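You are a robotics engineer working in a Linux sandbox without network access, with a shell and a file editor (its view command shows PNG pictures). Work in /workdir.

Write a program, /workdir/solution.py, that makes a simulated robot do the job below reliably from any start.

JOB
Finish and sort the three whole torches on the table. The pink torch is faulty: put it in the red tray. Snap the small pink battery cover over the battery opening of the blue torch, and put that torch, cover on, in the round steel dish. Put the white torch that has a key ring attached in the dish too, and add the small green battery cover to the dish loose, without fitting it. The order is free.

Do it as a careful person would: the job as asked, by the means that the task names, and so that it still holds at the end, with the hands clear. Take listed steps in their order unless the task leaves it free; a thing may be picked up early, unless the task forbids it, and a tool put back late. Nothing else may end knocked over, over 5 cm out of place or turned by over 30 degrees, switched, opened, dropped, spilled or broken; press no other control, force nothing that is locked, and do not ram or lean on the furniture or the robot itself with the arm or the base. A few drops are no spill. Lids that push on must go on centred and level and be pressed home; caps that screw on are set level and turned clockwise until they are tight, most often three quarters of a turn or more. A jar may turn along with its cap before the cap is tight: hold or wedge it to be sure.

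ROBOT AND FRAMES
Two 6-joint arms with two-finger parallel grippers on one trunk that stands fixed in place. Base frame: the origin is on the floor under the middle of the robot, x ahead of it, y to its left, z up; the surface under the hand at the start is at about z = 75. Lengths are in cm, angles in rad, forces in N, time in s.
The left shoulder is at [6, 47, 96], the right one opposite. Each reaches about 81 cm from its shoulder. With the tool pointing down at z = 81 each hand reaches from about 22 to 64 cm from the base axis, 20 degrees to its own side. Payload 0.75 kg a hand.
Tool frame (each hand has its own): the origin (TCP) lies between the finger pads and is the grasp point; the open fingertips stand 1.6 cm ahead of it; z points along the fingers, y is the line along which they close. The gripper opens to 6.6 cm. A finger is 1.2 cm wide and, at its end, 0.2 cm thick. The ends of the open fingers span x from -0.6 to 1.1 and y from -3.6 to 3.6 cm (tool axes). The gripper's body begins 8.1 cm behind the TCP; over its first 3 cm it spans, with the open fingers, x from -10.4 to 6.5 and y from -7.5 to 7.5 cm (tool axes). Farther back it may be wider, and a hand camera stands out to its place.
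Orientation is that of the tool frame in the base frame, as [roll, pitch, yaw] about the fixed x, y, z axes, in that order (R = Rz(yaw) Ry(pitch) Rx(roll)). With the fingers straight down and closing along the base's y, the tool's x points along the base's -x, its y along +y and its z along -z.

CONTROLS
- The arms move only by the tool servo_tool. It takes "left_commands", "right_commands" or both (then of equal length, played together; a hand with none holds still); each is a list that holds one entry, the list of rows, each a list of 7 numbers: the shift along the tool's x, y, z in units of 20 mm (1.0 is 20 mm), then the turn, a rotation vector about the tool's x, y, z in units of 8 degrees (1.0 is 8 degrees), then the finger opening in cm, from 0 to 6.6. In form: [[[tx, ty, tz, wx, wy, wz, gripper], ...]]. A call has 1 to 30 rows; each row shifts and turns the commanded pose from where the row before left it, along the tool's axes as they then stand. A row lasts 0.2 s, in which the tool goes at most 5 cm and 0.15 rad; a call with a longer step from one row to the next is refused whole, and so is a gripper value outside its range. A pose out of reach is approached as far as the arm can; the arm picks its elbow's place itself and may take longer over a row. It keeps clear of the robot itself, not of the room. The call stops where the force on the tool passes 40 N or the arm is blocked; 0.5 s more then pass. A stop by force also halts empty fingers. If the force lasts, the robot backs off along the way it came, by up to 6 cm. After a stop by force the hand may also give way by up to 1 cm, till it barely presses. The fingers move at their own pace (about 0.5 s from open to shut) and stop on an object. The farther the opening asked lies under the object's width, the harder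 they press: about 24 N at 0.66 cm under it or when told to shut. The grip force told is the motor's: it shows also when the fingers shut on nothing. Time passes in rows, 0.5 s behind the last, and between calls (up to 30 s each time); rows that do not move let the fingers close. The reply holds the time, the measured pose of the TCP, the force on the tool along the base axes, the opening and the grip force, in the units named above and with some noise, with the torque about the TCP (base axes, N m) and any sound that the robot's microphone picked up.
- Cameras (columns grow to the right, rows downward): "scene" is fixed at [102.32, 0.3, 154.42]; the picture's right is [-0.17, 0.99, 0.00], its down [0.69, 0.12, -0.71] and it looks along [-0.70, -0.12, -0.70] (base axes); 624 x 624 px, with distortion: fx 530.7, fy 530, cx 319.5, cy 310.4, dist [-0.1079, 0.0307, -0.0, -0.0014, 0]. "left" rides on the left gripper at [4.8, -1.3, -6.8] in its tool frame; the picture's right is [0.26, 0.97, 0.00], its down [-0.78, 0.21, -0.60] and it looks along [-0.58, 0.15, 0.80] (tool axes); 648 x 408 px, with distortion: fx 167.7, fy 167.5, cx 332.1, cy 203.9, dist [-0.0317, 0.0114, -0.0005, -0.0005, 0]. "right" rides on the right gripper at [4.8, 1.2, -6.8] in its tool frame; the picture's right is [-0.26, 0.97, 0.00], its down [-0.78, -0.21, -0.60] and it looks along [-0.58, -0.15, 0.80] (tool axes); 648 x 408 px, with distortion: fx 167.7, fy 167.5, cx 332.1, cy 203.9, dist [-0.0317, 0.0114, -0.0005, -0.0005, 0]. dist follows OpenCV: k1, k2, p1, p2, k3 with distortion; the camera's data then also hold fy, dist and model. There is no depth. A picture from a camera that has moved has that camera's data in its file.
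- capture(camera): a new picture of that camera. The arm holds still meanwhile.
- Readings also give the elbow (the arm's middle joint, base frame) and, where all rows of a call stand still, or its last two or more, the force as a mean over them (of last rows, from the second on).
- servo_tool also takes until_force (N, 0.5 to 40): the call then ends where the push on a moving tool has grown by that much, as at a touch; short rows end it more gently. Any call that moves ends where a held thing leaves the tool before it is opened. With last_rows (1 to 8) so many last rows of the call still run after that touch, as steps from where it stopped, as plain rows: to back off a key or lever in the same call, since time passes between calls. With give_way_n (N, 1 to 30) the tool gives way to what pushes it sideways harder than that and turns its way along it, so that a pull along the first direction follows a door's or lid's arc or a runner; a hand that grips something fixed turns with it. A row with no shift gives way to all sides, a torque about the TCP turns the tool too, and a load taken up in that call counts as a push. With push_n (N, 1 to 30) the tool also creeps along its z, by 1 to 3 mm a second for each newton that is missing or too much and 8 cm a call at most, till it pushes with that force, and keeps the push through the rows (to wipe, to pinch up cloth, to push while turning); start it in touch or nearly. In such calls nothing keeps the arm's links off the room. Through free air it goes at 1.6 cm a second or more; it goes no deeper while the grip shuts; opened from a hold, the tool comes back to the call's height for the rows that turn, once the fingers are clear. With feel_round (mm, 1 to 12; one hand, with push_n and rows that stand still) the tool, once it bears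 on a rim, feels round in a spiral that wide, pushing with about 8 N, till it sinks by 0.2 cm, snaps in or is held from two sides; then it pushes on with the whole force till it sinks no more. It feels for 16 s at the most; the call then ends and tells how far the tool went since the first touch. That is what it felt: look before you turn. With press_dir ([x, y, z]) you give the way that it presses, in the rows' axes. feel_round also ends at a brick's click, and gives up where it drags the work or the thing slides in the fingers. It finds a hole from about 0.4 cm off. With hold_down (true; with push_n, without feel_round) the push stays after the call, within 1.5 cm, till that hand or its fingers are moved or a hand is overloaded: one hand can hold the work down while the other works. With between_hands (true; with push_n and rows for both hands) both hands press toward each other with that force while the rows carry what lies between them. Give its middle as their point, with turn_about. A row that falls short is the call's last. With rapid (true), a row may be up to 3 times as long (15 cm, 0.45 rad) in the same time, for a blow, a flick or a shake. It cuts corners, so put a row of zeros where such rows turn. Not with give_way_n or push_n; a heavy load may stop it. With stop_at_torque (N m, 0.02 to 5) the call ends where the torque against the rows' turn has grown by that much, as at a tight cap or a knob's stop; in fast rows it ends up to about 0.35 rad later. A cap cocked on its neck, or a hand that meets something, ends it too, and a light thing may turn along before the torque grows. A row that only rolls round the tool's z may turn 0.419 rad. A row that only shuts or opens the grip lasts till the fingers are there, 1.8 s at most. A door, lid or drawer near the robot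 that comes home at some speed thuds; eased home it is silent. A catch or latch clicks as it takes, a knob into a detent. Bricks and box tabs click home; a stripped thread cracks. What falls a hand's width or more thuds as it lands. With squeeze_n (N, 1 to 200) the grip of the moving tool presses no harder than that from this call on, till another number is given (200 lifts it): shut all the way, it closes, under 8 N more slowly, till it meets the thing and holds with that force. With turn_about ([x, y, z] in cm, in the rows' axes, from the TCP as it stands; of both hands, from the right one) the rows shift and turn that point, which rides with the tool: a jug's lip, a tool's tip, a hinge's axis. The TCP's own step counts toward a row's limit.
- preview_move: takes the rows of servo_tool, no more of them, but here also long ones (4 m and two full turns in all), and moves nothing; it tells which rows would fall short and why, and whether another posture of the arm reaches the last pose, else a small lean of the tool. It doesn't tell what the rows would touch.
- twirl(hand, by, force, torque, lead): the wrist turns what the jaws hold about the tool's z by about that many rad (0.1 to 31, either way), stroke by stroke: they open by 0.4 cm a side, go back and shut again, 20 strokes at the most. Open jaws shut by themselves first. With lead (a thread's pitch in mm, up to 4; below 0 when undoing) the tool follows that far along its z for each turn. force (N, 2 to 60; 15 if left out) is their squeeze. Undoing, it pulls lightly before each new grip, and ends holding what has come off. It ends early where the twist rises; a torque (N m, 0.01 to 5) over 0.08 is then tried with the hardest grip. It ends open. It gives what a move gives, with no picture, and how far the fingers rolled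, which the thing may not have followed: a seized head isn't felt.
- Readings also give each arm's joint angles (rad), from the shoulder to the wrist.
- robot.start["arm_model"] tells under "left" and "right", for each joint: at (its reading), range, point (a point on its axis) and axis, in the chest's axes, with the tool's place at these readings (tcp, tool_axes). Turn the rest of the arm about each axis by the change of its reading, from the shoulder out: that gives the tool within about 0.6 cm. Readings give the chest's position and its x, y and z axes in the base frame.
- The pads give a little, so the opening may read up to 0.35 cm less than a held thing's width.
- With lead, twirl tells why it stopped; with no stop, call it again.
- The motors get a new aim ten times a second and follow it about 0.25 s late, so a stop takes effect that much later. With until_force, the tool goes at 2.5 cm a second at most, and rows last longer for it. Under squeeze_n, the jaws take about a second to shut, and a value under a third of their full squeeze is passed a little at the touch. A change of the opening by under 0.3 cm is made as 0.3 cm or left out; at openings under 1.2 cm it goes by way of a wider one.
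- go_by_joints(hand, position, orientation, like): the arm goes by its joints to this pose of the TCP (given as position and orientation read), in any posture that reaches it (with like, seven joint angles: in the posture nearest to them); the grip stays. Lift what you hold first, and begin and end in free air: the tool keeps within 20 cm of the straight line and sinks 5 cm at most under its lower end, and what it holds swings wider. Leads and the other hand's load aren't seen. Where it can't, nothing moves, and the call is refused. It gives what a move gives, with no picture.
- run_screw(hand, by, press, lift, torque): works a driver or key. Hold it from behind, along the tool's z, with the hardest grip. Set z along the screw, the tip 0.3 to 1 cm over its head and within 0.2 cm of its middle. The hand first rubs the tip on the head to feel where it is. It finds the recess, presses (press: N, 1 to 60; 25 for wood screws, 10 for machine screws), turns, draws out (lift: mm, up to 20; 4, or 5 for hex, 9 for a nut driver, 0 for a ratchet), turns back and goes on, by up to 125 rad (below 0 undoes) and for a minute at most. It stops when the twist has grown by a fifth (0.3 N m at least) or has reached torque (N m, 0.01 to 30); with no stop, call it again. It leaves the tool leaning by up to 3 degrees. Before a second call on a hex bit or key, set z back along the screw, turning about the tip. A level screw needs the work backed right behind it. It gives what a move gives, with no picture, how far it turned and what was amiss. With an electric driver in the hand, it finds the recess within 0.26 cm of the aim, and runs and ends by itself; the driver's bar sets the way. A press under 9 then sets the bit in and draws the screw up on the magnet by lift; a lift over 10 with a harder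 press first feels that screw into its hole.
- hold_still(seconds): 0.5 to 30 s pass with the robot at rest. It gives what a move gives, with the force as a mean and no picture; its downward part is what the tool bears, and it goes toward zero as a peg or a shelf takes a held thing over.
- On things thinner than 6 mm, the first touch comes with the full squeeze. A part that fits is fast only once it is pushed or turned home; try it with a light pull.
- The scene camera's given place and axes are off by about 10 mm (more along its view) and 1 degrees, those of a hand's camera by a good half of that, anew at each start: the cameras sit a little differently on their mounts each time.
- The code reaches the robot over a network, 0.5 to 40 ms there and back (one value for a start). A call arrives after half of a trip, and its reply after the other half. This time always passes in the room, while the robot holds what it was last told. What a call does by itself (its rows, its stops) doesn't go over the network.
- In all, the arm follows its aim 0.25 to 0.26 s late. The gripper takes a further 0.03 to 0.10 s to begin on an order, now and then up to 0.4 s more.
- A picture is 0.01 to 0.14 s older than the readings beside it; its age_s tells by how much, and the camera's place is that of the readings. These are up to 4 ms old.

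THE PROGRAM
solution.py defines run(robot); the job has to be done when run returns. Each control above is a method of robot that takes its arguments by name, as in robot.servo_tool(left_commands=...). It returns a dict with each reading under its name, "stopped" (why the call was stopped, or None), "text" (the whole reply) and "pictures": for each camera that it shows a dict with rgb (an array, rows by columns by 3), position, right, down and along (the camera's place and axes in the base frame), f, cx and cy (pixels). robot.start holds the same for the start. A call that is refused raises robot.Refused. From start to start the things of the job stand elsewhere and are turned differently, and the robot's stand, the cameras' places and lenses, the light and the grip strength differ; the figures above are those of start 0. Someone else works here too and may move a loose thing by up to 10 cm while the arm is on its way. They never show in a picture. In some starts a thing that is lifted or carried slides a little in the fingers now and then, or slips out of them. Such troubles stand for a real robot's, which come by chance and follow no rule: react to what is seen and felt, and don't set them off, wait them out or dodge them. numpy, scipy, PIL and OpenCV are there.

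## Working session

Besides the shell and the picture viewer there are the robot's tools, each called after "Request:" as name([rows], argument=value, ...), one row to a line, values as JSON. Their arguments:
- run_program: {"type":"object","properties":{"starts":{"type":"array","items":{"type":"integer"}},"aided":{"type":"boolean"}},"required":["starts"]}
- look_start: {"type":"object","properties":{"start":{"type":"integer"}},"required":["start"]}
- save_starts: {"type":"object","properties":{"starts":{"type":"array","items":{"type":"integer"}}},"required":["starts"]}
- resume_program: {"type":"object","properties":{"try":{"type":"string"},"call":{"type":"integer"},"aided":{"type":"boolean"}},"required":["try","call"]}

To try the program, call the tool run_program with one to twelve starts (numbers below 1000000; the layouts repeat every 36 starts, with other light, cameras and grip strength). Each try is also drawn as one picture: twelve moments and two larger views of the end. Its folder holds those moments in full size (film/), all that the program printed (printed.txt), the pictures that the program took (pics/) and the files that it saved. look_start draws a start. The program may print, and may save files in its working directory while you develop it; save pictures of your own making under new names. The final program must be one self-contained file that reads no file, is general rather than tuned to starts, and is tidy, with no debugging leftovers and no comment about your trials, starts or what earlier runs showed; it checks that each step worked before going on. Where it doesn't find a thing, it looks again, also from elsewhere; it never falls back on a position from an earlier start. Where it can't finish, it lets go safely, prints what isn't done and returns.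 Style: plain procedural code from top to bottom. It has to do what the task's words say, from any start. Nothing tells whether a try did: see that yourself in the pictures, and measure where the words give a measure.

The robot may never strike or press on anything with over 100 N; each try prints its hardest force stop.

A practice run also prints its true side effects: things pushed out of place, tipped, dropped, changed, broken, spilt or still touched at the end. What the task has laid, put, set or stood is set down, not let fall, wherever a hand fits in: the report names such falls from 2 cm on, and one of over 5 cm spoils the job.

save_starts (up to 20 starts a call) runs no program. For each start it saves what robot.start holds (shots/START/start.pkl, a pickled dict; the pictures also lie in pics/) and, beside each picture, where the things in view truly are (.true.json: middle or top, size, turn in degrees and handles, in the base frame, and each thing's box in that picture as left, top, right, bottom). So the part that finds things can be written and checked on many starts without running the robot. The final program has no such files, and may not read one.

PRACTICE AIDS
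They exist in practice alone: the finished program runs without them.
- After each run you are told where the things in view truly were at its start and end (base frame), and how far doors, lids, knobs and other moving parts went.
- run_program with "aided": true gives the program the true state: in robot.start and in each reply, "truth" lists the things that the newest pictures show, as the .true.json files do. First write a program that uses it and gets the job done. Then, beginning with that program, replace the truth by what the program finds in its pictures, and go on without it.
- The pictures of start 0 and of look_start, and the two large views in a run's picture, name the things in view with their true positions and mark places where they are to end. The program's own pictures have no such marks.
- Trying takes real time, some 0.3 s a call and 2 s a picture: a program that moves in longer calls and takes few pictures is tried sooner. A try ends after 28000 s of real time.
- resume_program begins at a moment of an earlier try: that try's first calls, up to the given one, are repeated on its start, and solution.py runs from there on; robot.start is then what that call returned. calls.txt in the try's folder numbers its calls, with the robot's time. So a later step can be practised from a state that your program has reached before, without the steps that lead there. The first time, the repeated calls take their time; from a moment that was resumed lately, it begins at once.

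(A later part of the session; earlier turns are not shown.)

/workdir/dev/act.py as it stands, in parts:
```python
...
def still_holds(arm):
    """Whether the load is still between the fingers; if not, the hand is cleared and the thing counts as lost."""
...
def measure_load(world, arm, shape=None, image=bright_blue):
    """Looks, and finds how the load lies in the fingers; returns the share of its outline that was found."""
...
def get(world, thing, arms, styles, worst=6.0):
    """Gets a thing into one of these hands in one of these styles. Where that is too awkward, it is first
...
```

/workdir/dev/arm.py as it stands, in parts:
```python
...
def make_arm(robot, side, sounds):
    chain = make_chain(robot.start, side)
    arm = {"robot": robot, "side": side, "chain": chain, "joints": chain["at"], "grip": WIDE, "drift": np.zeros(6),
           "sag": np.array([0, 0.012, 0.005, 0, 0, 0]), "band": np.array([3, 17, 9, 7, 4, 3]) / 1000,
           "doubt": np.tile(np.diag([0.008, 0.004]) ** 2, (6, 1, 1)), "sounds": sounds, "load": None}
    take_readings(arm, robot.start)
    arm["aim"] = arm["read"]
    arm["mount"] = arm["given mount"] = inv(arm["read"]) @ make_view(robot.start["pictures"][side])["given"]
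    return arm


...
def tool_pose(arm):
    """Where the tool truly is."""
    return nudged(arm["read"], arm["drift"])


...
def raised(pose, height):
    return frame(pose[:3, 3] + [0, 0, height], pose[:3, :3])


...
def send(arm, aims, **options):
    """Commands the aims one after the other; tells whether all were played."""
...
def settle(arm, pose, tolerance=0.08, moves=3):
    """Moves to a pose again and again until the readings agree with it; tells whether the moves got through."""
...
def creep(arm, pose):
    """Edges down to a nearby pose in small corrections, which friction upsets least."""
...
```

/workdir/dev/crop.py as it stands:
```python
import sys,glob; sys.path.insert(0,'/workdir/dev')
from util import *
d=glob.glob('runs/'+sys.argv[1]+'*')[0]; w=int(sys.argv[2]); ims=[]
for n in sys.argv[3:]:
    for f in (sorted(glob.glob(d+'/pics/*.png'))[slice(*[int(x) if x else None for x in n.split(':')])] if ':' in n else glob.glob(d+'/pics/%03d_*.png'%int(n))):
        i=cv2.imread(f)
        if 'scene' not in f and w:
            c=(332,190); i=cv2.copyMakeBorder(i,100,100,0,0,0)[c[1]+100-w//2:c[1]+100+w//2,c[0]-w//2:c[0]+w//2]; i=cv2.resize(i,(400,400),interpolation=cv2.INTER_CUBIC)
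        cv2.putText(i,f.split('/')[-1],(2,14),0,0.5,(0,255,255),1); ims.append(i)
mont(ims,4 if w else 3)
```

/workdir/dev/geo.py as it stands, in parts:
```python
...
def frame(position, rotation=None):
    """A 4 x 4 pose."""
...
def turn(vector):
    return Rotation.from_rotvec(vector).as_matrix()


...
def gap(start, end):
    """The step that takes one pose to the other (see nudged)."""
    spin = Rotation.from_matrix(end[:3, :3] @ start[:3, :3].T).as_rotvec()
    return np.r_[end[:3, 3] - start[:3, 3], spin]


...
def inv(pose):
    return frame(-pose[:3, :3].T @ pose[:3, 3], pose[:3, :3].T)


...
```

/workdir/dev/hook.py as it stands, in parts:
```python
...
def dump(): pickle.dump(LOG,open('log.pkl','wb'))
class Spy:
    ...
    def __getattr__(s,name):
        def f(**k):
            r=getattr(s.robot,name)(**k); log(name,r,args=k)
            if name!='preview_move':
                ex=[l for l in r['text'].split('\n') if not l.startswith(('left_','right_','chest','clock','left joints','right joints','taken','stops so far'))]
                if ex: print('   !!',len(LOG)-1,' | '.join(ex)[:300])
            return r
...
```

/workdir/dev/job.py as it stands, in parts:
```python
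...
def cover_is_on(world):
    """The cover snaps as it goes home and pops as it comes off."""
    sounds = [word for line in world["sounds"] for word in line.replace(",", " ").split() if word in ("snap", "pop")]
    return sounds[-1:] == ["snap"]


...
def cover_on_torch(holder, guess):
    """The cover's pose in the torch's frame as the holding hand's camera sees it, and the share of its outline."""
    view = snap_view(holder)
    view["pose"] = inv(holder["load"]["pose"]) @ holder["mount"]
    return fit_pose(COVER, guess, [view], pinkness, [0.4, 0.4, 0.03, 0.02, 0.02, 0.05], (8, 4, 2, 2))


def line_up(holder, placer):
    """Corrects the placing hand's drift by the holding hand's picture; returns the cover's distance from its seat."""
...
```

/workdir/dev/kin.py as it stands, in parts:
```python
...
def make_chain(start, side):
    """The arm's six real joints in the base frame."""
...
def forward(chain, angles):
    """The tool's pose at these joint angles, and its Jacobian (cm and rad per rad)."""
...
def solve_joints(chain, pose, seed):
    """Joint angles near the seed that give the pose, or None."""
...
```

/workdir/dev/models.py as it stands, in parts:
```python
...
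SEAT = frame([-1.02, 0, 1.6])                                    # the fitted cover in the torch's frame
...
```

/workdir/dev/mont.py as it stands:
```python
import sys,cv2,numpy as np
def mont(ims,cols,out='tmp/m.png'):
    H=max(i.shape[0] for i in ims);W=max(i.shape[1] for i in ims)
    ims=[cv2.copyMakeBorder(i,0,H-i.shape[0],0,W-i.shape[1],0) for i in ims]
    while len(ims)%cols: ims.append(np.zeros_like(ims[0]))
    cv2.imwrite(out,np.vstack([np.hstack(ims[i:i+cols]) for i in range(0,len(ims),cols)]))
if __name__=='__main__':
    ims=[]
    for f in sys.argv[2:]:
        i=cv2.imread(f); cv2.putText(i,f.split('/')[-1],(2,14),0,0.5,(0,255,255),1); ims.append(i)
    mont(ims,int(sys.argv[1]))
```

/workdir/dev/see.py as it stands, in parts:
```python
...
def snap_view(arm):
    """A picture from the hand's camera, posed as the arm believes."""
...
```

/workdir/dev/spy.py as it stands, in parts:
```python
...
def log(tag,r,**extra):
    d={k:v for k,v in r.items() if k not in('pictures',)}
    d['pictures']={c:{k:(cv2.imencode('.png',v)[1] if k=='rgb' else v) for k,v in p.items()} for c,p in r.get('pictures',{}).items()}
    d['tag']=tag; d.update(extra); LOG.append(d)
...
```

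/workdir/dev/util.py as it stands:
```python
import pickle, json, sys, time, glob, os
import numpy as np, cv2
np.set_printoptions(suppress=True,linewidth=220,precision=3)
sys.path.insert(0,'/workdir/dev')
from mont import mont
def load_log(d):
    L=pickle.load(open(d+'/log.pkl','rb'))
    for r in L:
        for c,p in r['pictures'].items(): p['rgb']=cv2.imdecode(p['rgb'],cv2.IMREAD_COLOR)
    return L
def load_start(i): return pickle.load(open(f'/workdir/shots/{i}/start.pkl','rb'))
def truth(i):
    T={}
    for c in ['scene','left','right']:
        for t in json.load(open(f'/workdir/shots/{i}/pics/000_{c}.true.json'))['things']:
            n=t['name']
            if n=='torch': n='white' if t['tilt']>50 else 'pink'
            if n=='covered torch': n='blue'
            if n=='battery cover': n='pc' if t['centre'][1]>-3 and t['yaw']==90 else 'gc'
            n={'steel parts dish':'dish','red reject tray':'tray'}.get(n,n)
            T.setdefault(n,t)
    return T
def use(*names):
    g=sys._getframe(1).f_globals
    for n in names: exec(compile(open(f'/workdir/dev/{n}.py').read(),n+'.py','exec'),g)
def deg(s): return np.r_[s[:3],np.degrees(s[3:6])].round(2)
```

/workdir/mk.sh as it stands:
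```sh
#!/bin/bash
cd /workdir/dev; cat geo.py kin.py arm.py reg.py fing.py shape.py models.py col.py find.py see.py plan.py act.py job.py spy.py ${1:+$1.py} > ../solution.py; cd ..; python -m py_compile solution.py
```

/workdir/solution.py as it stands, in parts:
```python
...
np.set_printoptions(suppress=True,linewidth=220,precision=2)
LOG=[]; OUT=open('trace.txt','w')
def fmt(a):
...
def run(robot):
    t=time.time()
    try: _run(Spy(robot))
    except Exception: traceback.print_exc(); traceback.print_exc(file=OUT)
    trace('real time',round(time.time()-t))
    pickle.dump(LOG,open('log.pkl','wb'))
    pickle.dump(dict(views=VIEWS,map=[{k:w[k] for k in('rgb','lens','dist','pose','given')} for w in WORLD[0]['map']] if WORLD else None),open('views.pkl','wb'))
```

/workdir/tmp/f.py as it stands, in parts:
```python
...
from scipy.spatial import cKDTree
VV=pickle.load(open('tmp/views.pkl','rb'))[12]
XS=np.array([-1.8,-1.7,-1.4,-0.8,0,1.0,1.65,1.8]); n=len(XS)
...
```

View /workdir/runs/022_start0/film.png

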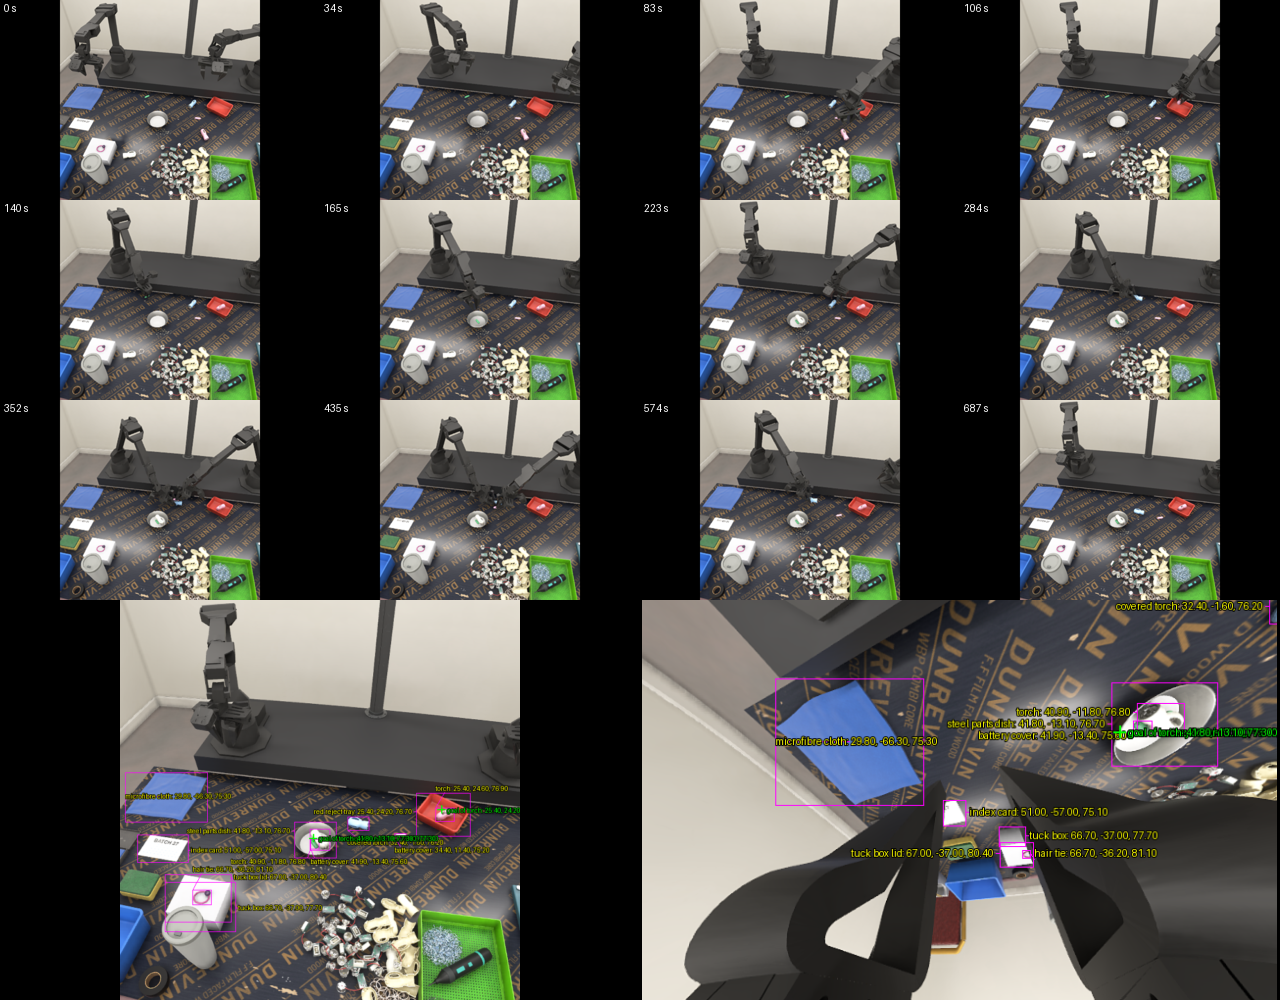

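```bash
cd /workdir; cat dev/e11.py dev/e12.py; for r in 018 020; do echo == $r; tail -45 runs/${r}_start0/printed.txt | cut -c1-220; ls runs/${r}_start0; done
```

```text
def lean_grip(point,toward,angle,depth):
    "camera side toward the thing's +x (toward=1) or -x; fingers lean that way"
    return hand(point,np.pi*(toward>0),[toward*angle,0])@frame([0,0,depth])
def run(robot):
    robot=Spy(robot)
    try:
        world={'robot':robot,'arms':[make_arm(robot,s) for s in('left','right')]}
        ct=[t for t in tr('battery cover') if t['yaw']==90][0]; bt=tr('covered torch')[0]
        survey(world); C,H=world['arms']
        def torch(v,tor,r=(6,3,2,2),sl=[1,1,.1,.02,.02,.3]):
            tor,sh=fit_pose(OPEN_TORCH,tor,[v],bright_blue,sl,r); show(('torch',sh),tor); return tor
        yaw=np.radians(bt['yaw']); c=np.array(bt['centre']); set_grip(H,4.2)
        G0=inv(STANDING)@lean_grip([-1.2,0,1.65],1,0,-0.7)
        tor=on_table(c[0],c[1],yaw)@STANDING
        move(H,raised(tor@G0,10)); v=look(world,H)
        im=v['rgb'].astype(int); c=blob(v,(im[...,2]>135)&(im[...,2]-im[...,0]>18),c,76.5)
        tor=torch(v,on_table(c[0],c[1],yaw)@STANDING,(12,6,3,2,2))
        v=settle(world,H,raised(tor@G0,3.5),n=2); tor=torch(v,tor)
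        v=settle(world,H,tor@G0,n=2); tor=torch(v,tor)
        set_grip(H,0); v=look(world,H); print(H['opening']); truths(); tor=torch(v,tor,sl=[.3,.3,.1,.2,.2,.2])
        tin=inv(tool_pose(H))@tor
        W=on_table(27,-3,np.pi/2)@STANDING
        move(H,raised(tool_pose(H),2.5),raised(W@inv(tin),2.5)); v=look(world,H); truths()
        tor=torch(v,tool_pose(H)@tin,sl=[.3,.3,.1,.2,.2,.2]); tin=inv(tool_pose(H))@tor
        v=settle(world,H,raised(W@inv(tin),0.8),n=2); truths()
        v=settle(world,H,raised(W@inv(tin),-0.2),n=1); truths()
        set_grip(H,H['opening']+0.4); set_grip(H,4.4); v=look(world,H); truths(); tor=torch(v,W,sl=[.3,.3,.1,.2,.2,.2])
        G1=inv(STANDING)@lean_grip([-1.2,0,1.65],1,np.radians(40),-0.9)
        move(H,raised(tool_pose(H),4),tor@G1@frame([0,0,-5])); v=look(world,H); tor=torch(v,tor)
        for back in (2.5,0):
            v=settle(world,H,tor@G1@frame([0,0,-back]),n=2); tor=torch(v,tor)
        v=settle(world,H,tor@G1,n=2); tor=torch(v,tor); truths()
        set_grip(H,0); v=look(world,H); print(H['opening']); truths(); tor=torch(v,tor,sl=[.3,.3,.1,.2,.2,.2])
        save(world,'a',tor=tor)
        c=np.array(ct['centre']); set_grip(C,2.6)
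        GC=lean_grip([0.2,0,0],-1,np.radians(24),0)@frame([0.5,0,-TIP])
        move(C,raised(on_table(c[0],c[1],np.pi/2)@GC,8)); v=look(world,C)
        c=blob(v,pinkness(v)>70,c,75.25)
        cov,sh=fit_pose(COVER,on_table(c[0],c[1],np.pi/2),[v],pinkness,[1,1,.01,.005,.005,.3]); show(('cover',sh),cov)
        for h in(3,0.8):
            v=settle(world,C,raised(cov@GC,h),n=2)
            cov,sh=fit_pose(COVER,cov,[v],pinkness,[1,1,.01,.005,.005,.3])
        v=settle(world,C,raised(cov@GC,-0.25),n=1)
        set_grip(C,0); v=look(world,C); truths()
        held0=inv(tool_pose(C))@cov; show('held0',held0)
        v=settle(world,C,raised(tool_pose(C),6),1); print(C['opening']); truths()
        def inhand(v):
            held,sh=fit_pose(COVER,held0,[dict(v,pose=C['mount'])],pinkness,[.3,.05,.1,.03,.1,.03]); show(('held',sh),held); return held
        held=inhand(v)
        v=settle(world,C,frame([0,4,3])@tor@SEAT@inv(held),n=1); held=inhand(v); t2=torch(v,tor,sl=[.3,.3,.1,.2,.2,.2]); truths()
        v=settle(world,C,frame([0,0,1.5])@tor@SEAT@inv(held),n=1); held=inhand(v); t2=torch(v,tor,sl=[.3,.3,.1,.2,.2,.2]); truths()
        v=look(world,H); t3=torch(v,tor,sl=[.3,.3,.1,.2,.2,.2])
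        tgt=tor@SEAT@inv(held)
        creep(C,raised(tgt,0.6)); v=look(world,C); show('cover in torch',inv(tor)@tool_pose(C)@held); truths()
        save(world,'b',tor=tor,held=held,held0=held0)
        for d in (0.3,0.3,0.3,0.3,0.5,0.5,0.5):
            send(C,[raised(C['aim'],-d*k/3) for k in range(1,4)]); print(C['force']); v=look(world,C); held=inhand(v)
            show('cover in torch',inv(tor)@tool_pose(C)@held); truths(); look(world,H)
    except Exception: traceback.print_exc()
    dump()
def run(robot):
    robot=Spy(robot)
    try:
        world=restore(robot,'/workdir/runs/018_start0/b.pkl'); C,H=world['arms']; tor,held,held0=world['tor'],world['held'],world['held0']
        a=restore(robot,'/workdir/runs/018_start0/a.pkl'); tin=inv(tool_pose(a['arms'][1]))@tor
        def rel():
            vh=snap_view(H); t=tool_pose(H)@tin
            c2,s2=fit_pose(COVER,t@frame([-1,0,1.6]),[vh],pinkness,[.3,.3,.02,.03,.03,.05])
            print('   H',deg(gap(np.eye(4),inv(t)@c2)),round(s2,2),C['force'],C['read'][:3,3],H['read'][:3,3]); truths()
        send(H,[raised(H['aim'],-0.6)]*2); rel()
        for k in range(10):
            send(C,[raised(C['aim'],-0.4*k/3) for k in range(1,4)]); rel()
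            if 'snap' in C['heard']: break
        move(C,tool_pose(C)); rel()
        for k in range(3):
            send(C,[raised(C['aim'],0.5*k/3) for k in range(1,4)]); rel()
        send(C,[raised(C['aim'],-1.5*k/3) for k in range(1,4)]); rel()
        set_grip(C,2.0); move(C,raised(tool_pose(C),3),frame([0,2,4])@tool_pose(C)); vh=look(world,H); vc=look(world,C); rel()
        t,sh=fit_pose(TORCH,tool_pose(H)@tin,[vh,vc],bright_blue,[.3,.3,.1,.1,.1,.1]); show(('torch',sh),t); show('tin',tool_pose(H)@tin)
        c,sh=fit_pose(COVER,t@frame([-0.97,0,1.7]),[vh,vc],pinkness,[.3,.3,.3,.1,.1,.1]); show(('seat',sh),inv(t)@c)
        move(C,frame([0,15,10])@tool_pose(C))
        set_grip(H,4.2); move(H,tool_pose(H)@frame([0,0,-5])); look(world,H); truths()
    except Exception: traceback.print_exc()
    dump()
== 018
1.11
   T [([26.9, -2.4, 76.7], 89.0, 7), ([35.3, 10.2, 81.0], 90.0, 2)]
held 0.87 [-0.241 -0.019  1.608] [-179.1   26.9  179.8]
  settle 0 True [-0.23 -0.01  0.04 -0.23  0.1  -0.25] True
held 0.88 [-0.31  -0.004  1.698] [-179.2   24.9  179.9]
torch 0.88 [27.087 -2.582 76.611] [ 0.5  8.4 89. ]
   T [([26.9, -2.4, 76.7], 89.0, 7), ([27.1, 0.8, 81.3], 90.0, 9)]
  settle 0 True [-0.21 -0.1   0.24 -0.44  0.04  0.31] True
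held 0.87 [-0.34  -0.001  1.738] [-179.3   25.5  179.7]
torch 0.38 [26.834 -2.592 76.606] [ 2.4 14.  95.9]
   T [([26.9, -2.5, 76.7], 89.0, 7), ([27.0, -3.1, 79.7], 89.0, 7)]
torch 0.33 [27.04  -2.532 76.572] [ 1.7 -5.1 88.8]
  creep 13 [ 0.01 -0.03  0.13  0.11  0.07  0.17]
cover in torch [-1.002 -0.024  1.998] [-0.3 -0.1 -0.2]
   T [([26.9, -2.5, 76.8], 89.0, 6), ([26.9, -3.2, 79.0], 90.0, 9)]
STATE b 96
[-6.   9.6  5.6]
held 0.90 [-0.348  0.003  1.756] [-179.4   26.3  179.5]
cover in torch [-1.012 -0.044  1.876] [-0.1 -0.8  0.1]
   T [([26.9, -2.5, 76.8], 89.0, 6), ([26.9, -3.2, 78.9], 90.0, 9)]
[-2.2  5.3  8.4]
held 0.88 [-0.345 -0.002  1.748] [-179.4   25.9  179.6]
cover in torch [-1.069 -0.081  1.859] [-0.1 -0.2 -0.1]
   T [([26.9, -2.5, 76.8], 89.0, 6), ([26.9, -3.3, 78.9], 89.0, 9)]
[-5.4  9.   8.8]
held 0.89 [-0.325 -0.003  1.726] [-179.4   26.1  179.5]
cover in torch [-1.122 -0.11   1.826] [-0.  -0.2 -0. ]
   T [([27.0, -2.6, 76.7], 89.0, 6), ([27.0, -3.4, 78.8], 89.0, 9)]
[-3.9  8.1 11.3]
held 0.89 [-0.345 -0.002  1.749] [-179.4   26.2  179.5]
cover in torch [-1.194 -0.206  1.718] [-0.3 -0.  -0.1]
   T [([27.1, -2.7, 76.7], 89.0, 6), ([27.1, -3.5, 78.7], 89.0, 9)]
[-4.1 10.1 13.6]
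held 0.89 [-0.352 -0.001  1.756] [-179.6   26.   179.2]
cover in torch [-1.302 -0.293  1.507] [-0.4  0.5  0.3]
   T [([27.1, -2.8, 76.5], 88.0, 7), ([27.1, -3.6, 78.5], 90.0, 8)]
   !! 112 heard: snap
[-4.1  9.2 17.2]
held 0.90 [-0.35   0.003  1.749] [-179.4   26.2  179.4]
cover in torch [-1.391 -0.302  1.358] [-0.4  0.6  0. ]
   T [([27.1, -2.9, 76.5], 88.0, 6), ([27.1, -3.7, 78.4], 89.0, 9)]
[-6.6 15.9 22.1]
held 0.90 [-0.363  0.005  1.751] [-179.8   26.6  178.9]
cover in torch [-1.497 -0.381  1.341] [-0.6  0.6  0.5]
   T [([27.2, -2.9, 76.5], 88.0, 3), ([27.2, -3.8, 78.4], 89.0, 7)]
a.pkl
b.pkl
calls.txt
film
film.png
log.pkl
pics
printed.txt
solution.py
== 020
   H [-1.    0.06  1.61  0.24 -2.29 -0.17] 0.7 [-5.9  7.6  4.4] [26.971 -2.212 80.137] [28.334 -5.245 77.841]
   T [([27.1, -2.4, 76.8], 89.0, 6), ([27.1, -3.2, 78.9], 90.0, 9)]
   H [-0.99  0.07  1.61  0.29 -1.59 -0.17] 0.69 [-3.6  6.   5.7] [27.05 -2.16 79.97] [28.327 -5.261 77.742]
   T [([27.1, -2.4, 76.7], 89.0, 6), ([27.0, -3.2, 78.8], 90.0, 9)]
   H [-1.    0.04  1.6  -0.05 -1.17 -0.19] 0.73 [-4.2  8.   7.1] [27.04 -2.2  79.83] [28.306 -5.301 77.63 ]
   T [([27.1, -2.4, 76.6], 89.0, 6), ([27.0, -3.2, 78.7], 90.0, 9)]
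   H [-1.04  0.03  1.6  -0.13 -1.36 -0.18] 0.68 [-3.1  7.9 11.3] [27.12 -2.25 79.75] [28.341 -5.358 77.552]
   T [([27.1, -2.5, 76.5], 89.0, 6), ([27.1, -3.3, 78.6], 89.0, 9)]
   !! 9 heard: snap
   H [-1.1  -0.02  1.58 -0.24  1.32  0.43] 0.79 [-5.2 13.2 15.7] [27.19 -2.32 79.57] [28.379 -5.376 77.542]
   T [([27.1, -2.5, 76.5], 89.0, 5), ([27.1, -3.4, 78.4], 89.0, 9)]
   H [-1.1  -0.01  1.59 -0.1  -0.04  0.51] 0.76 [-2.4  6.5  1.5] [27.22 -2.32 79.6 ] [28.415 -5.363 77.565]
   T [([27.2, -2.5, 76.5], 89.0, 5), ([27.2, -3.4, 78.5], 89.0, 7)]
   H [-1.04 -0.    1.59 -0.05  0.55  1.09] 0.72 [-1.5  2.8 -5. ] [27.19 -2.27 79.61] [28.415 -5.362 77.565]
   T [([27.2, -2.5, 76.5], 89.0, 5), ([27.2, -3.3, 78.4], 89.0, 7)]
   H [-1.   -0.01  1.59  0.2   0.77  1.02] 0.79 [-1.3 -0.6 -7.9] [27.1  -2.19 79.58] [28.339 -5.309 77.566]
   T [([27.1, -2.4, 76.5], 89.0, 5), ([27.1, -3.2, 78.4], 89.0, 7)]
   H [-1.01 -0.01  1.6   0.44  0.63  0.73] 0.78 [  0.3  -3.9 -12.6] [26.99 -2.1  79.67] [28.215 -5.158 77.601]
   T [([26.9, -2.3, 76.6], 89.0, 5), ([26.9, -3.1, 78.5], 89.0, 7)]
   !! 19 heard: pop
   H [-1.3  -0.18  1.58  0.46 -2.41 -1.05] 0.56 [ 2.6 -3.4  0.5] [27.31 -2.44 80.  ] [28.323 -5.267 77.557]
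   T [([27.0, -2.4, 76.6], 90.0, 5), ([27.3, -3.5, 78.8], 90.0, 8)]
   H [-1.36 -0.22  1.57  0.68 -0.59  0.79] 0.64 [ 1.1 -0.5 -2.3] [27.291 -0.801 84.218] [28.301 -5.246 77.547]
   T [([27.0, -2.4, 76.6], 90.0, 5), ([27.3, -3.5, 78.4], 89.0, 8)]
torch 0.85 [27.242 -2.469 76.689] [ 3.4  2.8 89.7]
tin [27.251 -2.44  76.577] [ 0.3  6.  89.1]
seat 0.59 [-1.234 -0.139  1.541] [ 1.3  0.8 -0.2]
   T [([29.3, -2.5, 76.2], 84.0, 105), ([32.1, -0.1, 75.2], -112.0, 173)]
calls.txt
film
film.png
log.pkl
pics
printed.txt
solution.py
```

```bash
cd /workdir; cat > tmp/k1.py <<'EOF'
import sys; sys.path.insert(0,'/workdir/dev')
from util import *
use('geo','kin','arm')
L=pickle.load(open('runs/022_start0/log.pkl','rb'))
def rd(r,s): return frame(r[s+'_position'],Rotation.from_euler('xyz',r[s+'_orientation']).as_matrix())
for s in('left','right'):
    ch=make_chain(L[0],s); aim=rd(L[0],s); X=[];Y=[];I=[]
    for i,r in enumerate(L[1:330],1):
        if r['tag']!='servo_tool' or s+'_commands' not in r['args']: continue
        for row in r['args'][s+'_commands'][0]:
            aim=aim@frame(np.array(row[:3])*2,turn(np.array(row[3:6])*np.radians(8)))
        if r['stopped']: aim=rd(r,s); continue
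        q0=np.array(r[s+'_joint angles'])[ch['real']]
        q=solve_joints(ch,rd(r,s),q0); qc=solve_joints(ch,aim,q0)
        if q is None or qc is None: continue
        J=forward(ch,q)[1].copy(); J[:3]/=100
        tau=-J.T@np.r_[r[s+'_force'],r[s+'_wrist_torque']]
        X.append(qc-q);Y.append(tau);I.append(i)
    X,Y=np.array(X),np.array(Y)
    for j in range(6):
        p=np.polyfit(X[:,j],Y[:,j],1); print(s,j,p,'res',np.std(Y[:,j]-np.polyval(p,X[:,j])).round(3),'range',X[:,j].min().round(3),X[:,j].max().round(3))
    if s=='left':
        for i,x,y in zip(I,X,Y):
            if 160<i<182: print(i,x,y,L[i]['left_force'],L[i]['left_position'],L[i]['right_position'],L[i]['right_force'])
EOF
python tmp/k1.py
```

```text
left 0 [ 5.63  -0.015] res 0.463 range -0.003 0.025
left 1 [13.716  0.622] res 2.655 range -0.02 0.176
left 2 [16.964 -0.09 ] res 2.496 range -0.041 0.185
left 3 [-0.011  0.013] res 0.141 range -0.096 0.289
left 4 [-9.474 -0.781] res 1.434 range -0.225 0.018
left 5 [-0.104  0.004] res 0.064 range -0.286 0.111
162 [ 0.003  0.013 -0.01   0.002  0.002  0.002] [-0.902  0.528 -3.074  0.149 -1.409  0.072] [-6.3, 11.1, 4.0] [25.74, -3.21, 80.12] [27.31, -6.02, 77.45] [-0.5, -0.7, 5.1]
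163 [ 0.003  0.013 -0.009  0.023 -0.    -0.015] [ 0.312 -0.126 -3.741  0.134 -1.508 -0.075] [-4.8, 12.9, 3.1] [25.86, -3.21, 79.96] [27.31, -6.02, 77.45] [-0.4, -1.0, 4.4]
164 [ 0.004  0.012 -0.005  0.025 -0.003 -0.016] [-0.17   0.086 -3.847  0.112 -1.655 -0.047] [-5.9, 13.4, 3.7] [25.93, -3.35, 80.0] [27.31, -6.02, 77.45] [0.1, -1.0, 3.9]
165 [ 0.003  0.012 -0.002  0.029 -0.004 -0.021] [ 0.533 -0.214 -2.752  0.135 -1.076 -0.052] [-2.9, 9.5, 2.0] [25.85, -3.44, 80.0] [27.31, -6.02, 77.45] [-0.4, -0.8, 3.5]
166 [ 0.003  0.011  0.002  0.029 -0.007 -0.024] [-0.109  1.253 -0.866  0.132 -0.591  0.096] [-2.2, 5.4, 4.0] [25.84, -3.46, 80.0] [27.31, -6.02, 77.45] [0.1, 0.4, 5.3]
167 [ 0.002  0.011  0.004  0.032 -0.008 -0.028] [-0.16   2.475  2.203 -0.107  0.547  0.025] [1.0, -2.9, 4.2] [25.81, -3.47, 80.0] [27.31, -6.02, 77.45] [0.2, -0.4, 4.0]
168 [ 0.002  0.011  0.005  0.033 -0.008 -0.029] [-0.088  2.153  1.303 -0.001  0.19   0.07 ] [0.2, -0.4, 4.3] [25.81, -3.44, 79.97] [27.31, -6.02, 77.45] [-1.1, -0.5, 4.3]
169 [ 0.002  0.011  0.003  0.02  -0.006 -0.014] [-0.225  2.93   2.8   -0.134  0.664  0.04 ] [1.5, -4.2, 4.9] [25.78, -3.41, 79.93] [27.31, -6.02, 77.45] [-0.1, -0.4, 3.2]
170 [ 0.002  0.011  0.001  0.022 -0.004 -0.016] [ 0.587  2.883  2.738 -0.006  0.73   0.071] [2.9, -3.5, 4.9] [25.79, -3.32, 79.84] [27.31, -6.03, 77.44] [-0.1, -1.2, 4.1]
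172 [ 0.002  0.019 -0.003  0.021 -0.003 -0.012] [ 0.097  4.11   2.741 -0.025  0.537  0.099] [1.1, -1.4, 7.9] [25.8, -3.34, 79.79] [27.32, -6.03, 77.44] [-0.4, -1.4, 4.2]
173 [ 0.003  0.027 -0.006  0.014 -0.001 -0.005] [0.355 5.71  2.324 0.029 0.144 0.11 ] [-0.2, 3.3, 12.4] [25.86, -3.37, 79.72] [27.34, -6.06, 77.43] [0.1, -2.1, 5.1]
174 [ 0.004  0.033 -0.005  0.017 -0.005 -0.005] [ 0.101  6.04   0.192  0.121 -0.928  0.118] [-3.7, 10.9, 15.5] [25.88, -3.43, 79.62] [27.36, -6.08, 77.43] [-0.1, -2.2, 5.5]
175 [ 0.004  0.041 -0.007  0.019 -0.007 -0.01 ] [ 0.014  7.364 -0.332  0.127 -1.372  0.121] [-5.5, 15.2, 19.4] [25.94, -3.48, 79.6] [27.39, -6.08, 77.45] [-0.9, -3.5, 6.5]
176 [ 0.004  0.049 -0.006  0.031 -0.011 -0.022] [-0.107  8.147 -0.221  0.109 -1.417  0.118] [-6.2, 16.3, 21.2] [25.99, -3.57, 79.61] [27.44, -6.12, 77.45] [0.2, -4.1, 6.3]
177 [ 0.005  0.057 -0.006  0.034 -0.015 -0.025] [ 0.836  9.034  0.403  0.091 -1.103  0.066] [-4.5, 16.7, 22.7] [26.03, -3.64, 79.61] [27.47, -6.18, 77.42] [0.3, -6.4, 7.3]
178 [ 0.006  0.064 -0.006  0.024 -0.013 -0.014] [ 0.149  9.976  0.038  0.038 -1.466  0.059] [-6.9, 19.3, 25.4] [26.12, -3.78, 79.59] [27.51, -6.23, 77.42] [1.1, -6.2, 7.6]
179 [ 0.006  0.072 -0.006  0.035 -0.014 -0.028] [-0.041 11.109  0.18   0.037 -1.547  0.084] [-7.9, 21.0, 28.0] [26.19, -3.9, 79.62] [27.59, -6.27, 77.41] [0.7, -8.1, 6.8]
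180 [ 0.007  0.003  0.004  0.038 -0.024 -0.034] [ 0.407 -1.635 -0.986  0.028 -0.453 -0.056] [1.0, -0.1, -2.5] [26.47, -3.76, 81.14] [27.35, -6.14, 77.44] [0.5, -1.2, 3.6]
181 [ 0.006 -0.    -0.     0.02  -0.015 -0.008] [ 0.172 -1.398 -0.212  0.12   0.196  0.071] [1.1, -1.8, -3.4] [25.96, -3.09, 80.74] [27.35, -6.13, 77.44] [0.0, -0.6, 4.7]
right 0 [-7.767  0.016] res 0.386 range -0.007 0.011
right 1 [25.211 -0.149] res 1.211 range -0.023 0.014
right 2 [75.098 -0.632] res 2.199 range -0.014 0.026
right 3 [1.93  0.009] res 0.15 range 0.003 0.088
right 4 [29.049  0.075] res 1.141 range -0.02 0.011
right 5 [0.507 0.007] res 0.049 range -0.081 0.014
```

```bash
cd /workdir; cat > dev/spy.py <<'EOF'


# ---- development only
import pickle, time, os, traceback
np.set_printoptions(suppress=True,linewidth=220,precision=2)
LOG=[]; OUT=open('trace.txt','w'); QUIET=[0]
def fmt(a):
    if isinstance(a,tuple): return ' '.join(map(fmt,a))
    if isinstance(a,np.ndarray) and a.shape==(4,4): return '<%s %s>'%(a[:3,3],np.degrees(Rotation.from_matrix(a[:3,:3]).as_euler('xyz')).round(0))
    if isinstance(a,np.ndarray) and a.shape==(6,): return str(np.r_[a[:3],np.degrees(a[3:]).round(1)])
    return str(a)
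def trace(*a): print(len(LOG)-1,*map(fmt,a),file=OUT,flush=True)
def log(tag,r,**extra):
    d={k:v for k,v in r.items() if k not in('pictures',)}
    d['pictures']={c:{k:(cv2.imencode('.png',v)[1] if k=='rgb' else v) for k,v in p.items()} for c,p in r.get('pictures',{}).items()}
    d['tag']=tag; d.update(extra); LOG.append(d)
def unlog(d):
    r={k:v for k,v in d.items() if k not in('tag','args')}
    r['pictures']={c:{k:(cv2.imdecode(v,cv2.IMREAD_COLOR) if k=='rgb' else v) for k,v in p.items()} for c,p in d['pictures'].items()}
    return r
class Spy:
    def __init__(s,robot):
        s.robot=robot; s.start=robot.start; s.Refused=robot.Refused; s.old=[]
        if robot.start['clock']>0.5:
            d,n=open('/workdir/dev/replay.txt').read().split(); s.old=pickle.load(open(f'/workdir/runs/{d}/log.pkl','rb'))[:int(n)+1]; s.start=unlog(s.old[0])
        log('start',s.start)
    def __getattr__(s,name):
        def f(**k):
            if len(LOG)<len(s.old):
                d=s.old[len(LOG)]; r=unlog(d)
                if d['tag']!=name or repr(d['args'])!=repr(k): trace('MISMATCH',name,d['tag'])
                if d['tag']!=name: raise RuntimeError('replay')
            else: r=getattr(s.robot,name)(**k)
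            log(name,r,args=k)
            ex=[l for l in r['text'].split('\n') if not l.startswith(('left_','right_','chest','clock','left joints','right joints','taken','stops so far'))]
            if ex: trace('!!',' | '.join(ex)[:200])
            if r.get('truth') and name=='capture' and k['camera']!='scene':
                p=np.array(r['pictures'][k['camera']]['position'][:2])
                t=[(t['name'][:3],*t['centre'],t['yaw'],t['tilt']) for t in r['truth'] if t['name'] in('covered torch','torch','battery cover') and np.linalg.norm(p-t['centre'][:2])<11]
                if t: trace('      T',t)
            return r
        return f
VIEWS={}; WORLD=[]
_look,_survey,_run=look,survey,run
def look(world,arm):
    v=_look(world,arm); VIEWS[len(LOG)-1]=dict(pose=v['pose'],mount=arm['mount'],located=v['located'],load=arm['load'] and arm['load']['pose']); return v
def survey(world):
    _survey(world); WORLD.append(world); trace('map',len(world['map']))
def run(robot):
    t=time.time()
    try: _run(Spy(robot))
    except Exception: traceback.print_exc(); traceback.print_exc(file=OUT)
    trace('real time',round(time.time()-t))
    pickle.dump(LOG,open('log.pkl','wb'))
    pickle.dump(dict(views=VIEWS,map=[{k:w[k] for k in('rgb','lens','dist','pose','given')} for w in WORLD[0]['map']] if WORLD else None),open('views.pkl','wb'))
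EOF
sed -n 168,175p runs/022_start0/calls.txt | cut -c1-150
cat > dev/x1.py <<'EOF'
class Done(Exception): pass
def press_cover(world, holder, placer):
    def above_seat(height):
        return holder["load"]["thing"]["pose"] @ frame([0, 0, height]) @ SEAT @ inv(placer["load"]["pose"])
    settle(placer, above_seat(1.2), 0.1, 2)
    if not still_holds(placer): return
    measure_load(world, placer, image=pinkness)
    line_up(holder, placer)
    for height in (0.6, 0.25, 0.15, 0.15):
        creep(placer, above_seat(height))
        off = line_up(holder, placer)
        if height < 0.3 and off < 0.1: break
    start = placer["aim"]; seen=SEAT
    for depth in np.arange(0.3, 3.1, 0.3):
        through = send(placer, [raised(start, back - depth) for back in (0.2, 0.1, 0)])
        seen,sh=cover_on_torch(holder,inv(holder["load"]["thing"]["pose"])@tool_pose(placer)@placer["load"]["pose"]); snap_view(placer)
        trace(" press", round(depth, 1), placer["force"], gap(SEAT,seen),round(sh,2),placer['read'][:3,3],holder['read'][:3,3])
        if cover_is_on(world): break
    raise Done
EOF
echo "022_start0 171" > dev/replay.txt; ./mk.sh x1
```

```text
168 333.8 s servo_tool
169 334.5 s servo_tool
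170 335.2 s servo_tool
171 335.3 s capture
172 336.5 s servo_tool
173 337.6 s servo_tool
174 338.7 s servo_tool
175 339.9 s servo_tool
```

Request:
resume_program(try="022_start0", call=171, aided=true)

```text
start 0: the program ran to its end; ended at 378 s after 30 calls; force stops 0; side effects: blue torch is still touched; blue torch/cap is still touched; picture: runs/023_start0/film.png
truly, at the start (base frame, cm): torch middle [47.0, 13.6, 76.5], turned 27.0 degrees; red reject tray middle [25.6, 23.2, 76.7], turned 152.0 degrees; covered torch middle [24.8, 6.5, 76.5], turned -31.0 degrees; steel parts dish middle [41.7, -13.1, 76.7], turned -73.0 degrees; battery cover middle [21.7, -24.2, 75.2], turned 134.0 degrees; torch middle [64.9, -22.9, 76.2], turned -69.0 degrees; battery cover middle [35.0, 10.0, 75.2], turned 90.0 degrees; index card middle [51.0, -57.0, 75.1], turned 90.0 degrees; microfibre cloth middle [29.8, -66.3, 75.3], its own corners [[40.6, -76.5, 75.3], [40.1, -56.1, 75.3], [19.5, -56.5, 75.3], [20.0, -76.9, 75.4]], 100% lying open; hair tie middle [66.7, -36.2, 81.1], turned 90.0 degrees; mating upper half middle [57.0, 13.8, 75.7], turned 41.0 degrees; tuck box lid middle [67.0, -37.0, 80.4], turned to -0.0 degrees (shut 0.0, open 150.0); sponge middle [64.5, -56.0, 76.6]; lower shell middle [58.5, 9.9, 75.7], turned 71.0 degrees; light module middle [58.4, 3.9, 75.7], turned -131.0 degrees; tuck box middle [66.7, -37.0, 77.7], turned 90.0 degrees
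truly, at the end (base frame, cm): torch middle [25.6, 23.6, 76.9], turned 132.0 degrees; red reject tray middle [25.6, 23.2, 76.7], turned 152.0 degrees; covered torch middle [26.3, -3.7, 76.5], turned 89.0 degrees; steel parts dish middle [41.8, -13.1, 76.7], turned -74.0 degrees; battery cover middle [41.9, -13.4, 75.6], turned 42.0 degrees; torch middle [40.9, -11.8, 76.8], turned -136.0 degrees; battery cover middle [26.2, -4.6, 78.5], turned 91.0 degrees; torch button middle [39.7, -11.5, 77.0], slid to -0.0 (shut 0.0, open 0.1); light module middle [58.1, -2.0, 75.5], turned -96.0 degrees; light module middle [58.4, 3.9, 75.7], turned -131.0 degrees; lower shell middle [58.5, 9.9, 75.7], turned 71.0 degrees; mating upper half middle [57.0, 13.8, 75.7], turned 41.0 degrees; light module middle [62.0, -5.9, 75.5], turned -80.0 degrees; light module middle [62.3, -0.5, 75.7], turned 59.0 degrees; light module middle [61.6, 2.3, 75.7], turned -106.0 degrees; mating upper half middle [63.0, 9.3, 75.7], turned -166.0 degrees
truly, parts that move: tuck box lid turns from 0 (shut) to 150 (open) degrees: -0 at the start, -0 to -0 on the way, -0 at the end; press ram slides from 0 (shut) to 52 (open) mm: -0 at the start, -0 to -0 on the way, -0 at the end; screwdriver direction slider slides from 0 (shut) to 7 (open) mm: 0 at the start, 0 to 0 on the way, 0 at the end; torch button slides from 0 (shut) to 1 (open) mm: -0 at the start, -0 to -0 on the way, -0 at the end
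Traceback (most recent call last):
  File "solution.py", line 1504, in run
    try: _run(Spy(robot))
         ~~~~^^^^^^^^^^^^
  File "solution.py", line 1448, in run
    fit_cover(world)
    ~~~~~~~~~^^^^^^^
  File "solution.py", line 1424, in fit_cover
    press_cover(world, holder, placer)
    ~~~~~~~~~~~^^^^^^^^^^^^^^^^^^^^^^^
  File "solution.py", line 1527, in press_cover
    raise Done
<run_path>.Done
```

```bash
cd /workdir; grep -c MISMATCH runs/023_start0/trace.txt; tail -42 runs/023_start0/trace.txt | cut -c1-200 | head -38; ls runs/023_start0/pics | head -30
```

```text
0
174  press 0.3 [ 2.4 -1.6  7.6] [0.01 0.02 0.09 0.1  1.2  1.  ] 0.66 [25.88 -3.32 79.76] [27.28 -6.04 77.47]
176       T [('cov', 26.0, -3.5, 76.5, 90.0, 6), ('bat', 26.0, -4.3, 78.6, 91.0, 11)]
177       T [('cov', 26.0, -3.5, 76.5, 90.0, 6), ('bat', 26.0, -4.3, 78.6, 91.0, 11)]
177  press 0.6 [-0.9  3.8 11.2] [-0.03  0.    0.08 -0.    1.7   0.3 ] 0.64 [25.91 -3.39 79.75] [27.3  -6.06 77.46]
179       T [('cov', 26.1, -3.5, 76.5, 90.0, 6), ('bat', 26.0, -4.4, 78.5, 91.0, 11)]
180       T [('cov', 26.1, -3.5, 76.5, 90.0, 6), ('bat', 26.0, -4.4, 78.5, 91.0, 11)]
180  press 0.9 [-0.8  3.7 12. ] [-0.04  0.   -0.01  0.1   1.3   0.5 ] 0.68 [25.91 -3.41 79.64] [27.33 -6.05 77.43]
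182       T [('cov', 26.1, -3.6, 76.5, 90.0, 6), ('bat', 26.0, -4.4, 78.5, 91.0, 11)]
183       T [('cov', 26.1, -3.6, 76.5, 90.0, 6), ('bat', 26.0, -4.4, 78.5, 91.0, 11)]
183  press 1.2 [-1.7  8.4 16.2] [-0.05 -0.   -0.06 -0.    1.5   0.3 ] 0.69 [25.97 -3.44 79.58] [27.35 -6.07 77.43]
185       T [('cov', 26.1, -3.6, 76.5, 90.0, 4), ('bat', 26.1, -4.5, 78.5, 91.0, 9)]
186       T [('cov', 26.1, -3.6, 76.5, 90.0, 4), ('bat', 26.1, -4.5, 78.5, 91.0, 9)]
186  press 1.5 [-5.1 16.9 19.8] [-0.09 -0.01 -0.08 -0.1   0.7   0.1 ] 0.7 [26.02 -3.54 79.56] [27.42 -6.13 77.43]
188       T [('cov', 26.1, -3.6, 76.5, 89.0, 4), ('bat', 26.1, -4.5, 78.5, 91.0, 9)]
189       T [('cov', 26.1, -3.6, 76.5, 89.0, 4), ('bat', 26.1, -4.5, 78.5, 91.0, 9)]
189  press 1.8 [-5.3 13.8 19.8] [-0.11 -0.01 -0.08 -0.2   0.6   0.7 ] 0.67 [26.05 -3.57 79.57] [27.44 -6.15 77.43]
191       T [('cov', 26.2, -3.6, 76.5, 89.0, 4), ('bat', 26.2, -4.5, 78.5, 91.0, 9)]
192       T [('cov', 26.2, -3.6, 76.5, 89.0, 4), ('bat', 26.2, -4.5, 78.5, 91.0, 9)]
192  press 2.1 [-3.9 14.3 18.2] [-0.11 -0.   -0.08 -0.2   0.5   1.  ] 0.66 [26.07 -3.58 79.57] [27.46 -6.16 77.43]
194       T [('cov', 26.2, -3.6, 76.5, 89.0, 4), ('bat', 26.2, -4.6, 78.5, 91.0, 9)]
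195       T [('cov', 26.2, -3.6, 76.5, 89.0, 4), ('bat', 26.2, -4.6, 78.5, 91.0, 9)]
195  press 2.4 [-4.1 13.1 18.8] [-0.12 -0.01 -0.06 -0.2   0.7   0.7 ] 0.67 [26.06 -3.59 79.6 ] [27.48 -6.19 77.43]
197       T [('cov', 26.2, -3.7, 76.5, 89.0, 4), ('bat', 26.2, -4.6, 78.5, 91.0, 9)]
198       T [('cov', 26.2, -3.7, 76.5, 89.0, 4), ('bat', 26.2, -4.6, 78.5, 91.0, 9)]
198  press 2.7 [-5.9 17.  20.8] [-0.12 -0.01 -0.06 -0.1   0.8   0.8 ] 0.67 [26.13 -3.63 79.6 ] [27.5  -6.21 77.43]
200       T [('cov', 26.3, -3.7, 76.5, 89.0, 3), ('bat', 26.2, -4.6, 78.5, 91.0, 8)]
201       T [('cov', 26.3, -3.7, 76.5, 89.0, 3), ('bat', 26.2, -4.6, 78.5, 91.0, 8)]
201  press 3.0 [-5.2 19.5 21. ] [-0.14 -0.01 -0.07 -0.3   1.1   0.7 ] 0.63 [26.15 -3.66 79.6 ] [27.53 -6.24 77.43]
Traceback (most recent call last):
  File "solution.py", line 1504, in run
    try: _run(Spy(robot))
         ~~~~^^^^^^^^^^^^
  File "solution.py", line 1448, in run
    fit_cover(world)
    ~~~~~~~~~^^^^^^^
  File "solution.py", line 1424, in fit_cover
    press_cover(world, holder, placer)
    ~~~~~~~~~~~^^^^^^^^^^^^^^^^^^^^^^^
203_right.json
203_right.png
206_right.json
206_right.png
207_left.json
207_left.png
209_right.json
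209_right.png
210_left.json
210_left.png
212_right.json
212_right.png
213_left.json
213_left.png
215_right.json
215_right.png
216_left.json
216_left.png
218_right.json
218_right.png
219_left.json
219_left.png
221_right.json
221_right.png
222_left.json
222_left.png
224_right.json
224_right.png
225_left.json
225_left.png
```

```bash
cd /workdir; python - <<'EOF'
import sys; sys.path.insert(0,'/workdir/dev')
from util import *
use('geo')
V=pickle.load(open('runs/022_start0/views.pkl','rb'))['views']
for k,v in V.items():
    if 125<k<320 and v['load'] is not None: print(k,v['load'][:3,3],np.degrees(Rotation.from_matrix(v['load'][:3,:3]).as_euler('xyz')).round(1))
EOF
python dev/crop.py 023 160 203 207 213 216 218 219 233 234
```

```text
128 [ 0.506 -0.005  1.601] [-179.3  -46.1   -0.3]
131 [0.643 0.003 1.577] [-178.2  -46.6   -1.3]
134 [0.643 0.008 1.576] [-178.3  -46.7   -1.5]
147 [-0.386  0.001  1.768] [-179.8   24.6  179.9]
150 [-0.257 -0.015  1.658] [-177.1   26.   179.5]
183 [-0.293 -0.018  1.69 ] [-175.8   23.7  179.6]
214 [-0.294 -0.015  1.621] [-174.7   25.   179.7]
243 [-0.405  0.008  1.704] [-172.3   21.9  178.7]
276 [-0.394  0.014  1.711] [-170.4   24.5  177.8]
280 [-0.339  0.002  1.587] [-165.4   29.1  178.5]
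290 [0.647 0.008 1.56 ] [-178.2  -46.9   -1.4]
293 [ 0.789 -0.016  1.294] [-172.8  -33.    -0.9]
296 [ 0.791 -0.016  1.276] [-172.6  -33.    -1.3]
313 [-0.502  0.     1.844] [-179.8   25.1 -180. ]
315 [-0.402 -0.01   1.659] [-179.3   28.3 -179.1]
```

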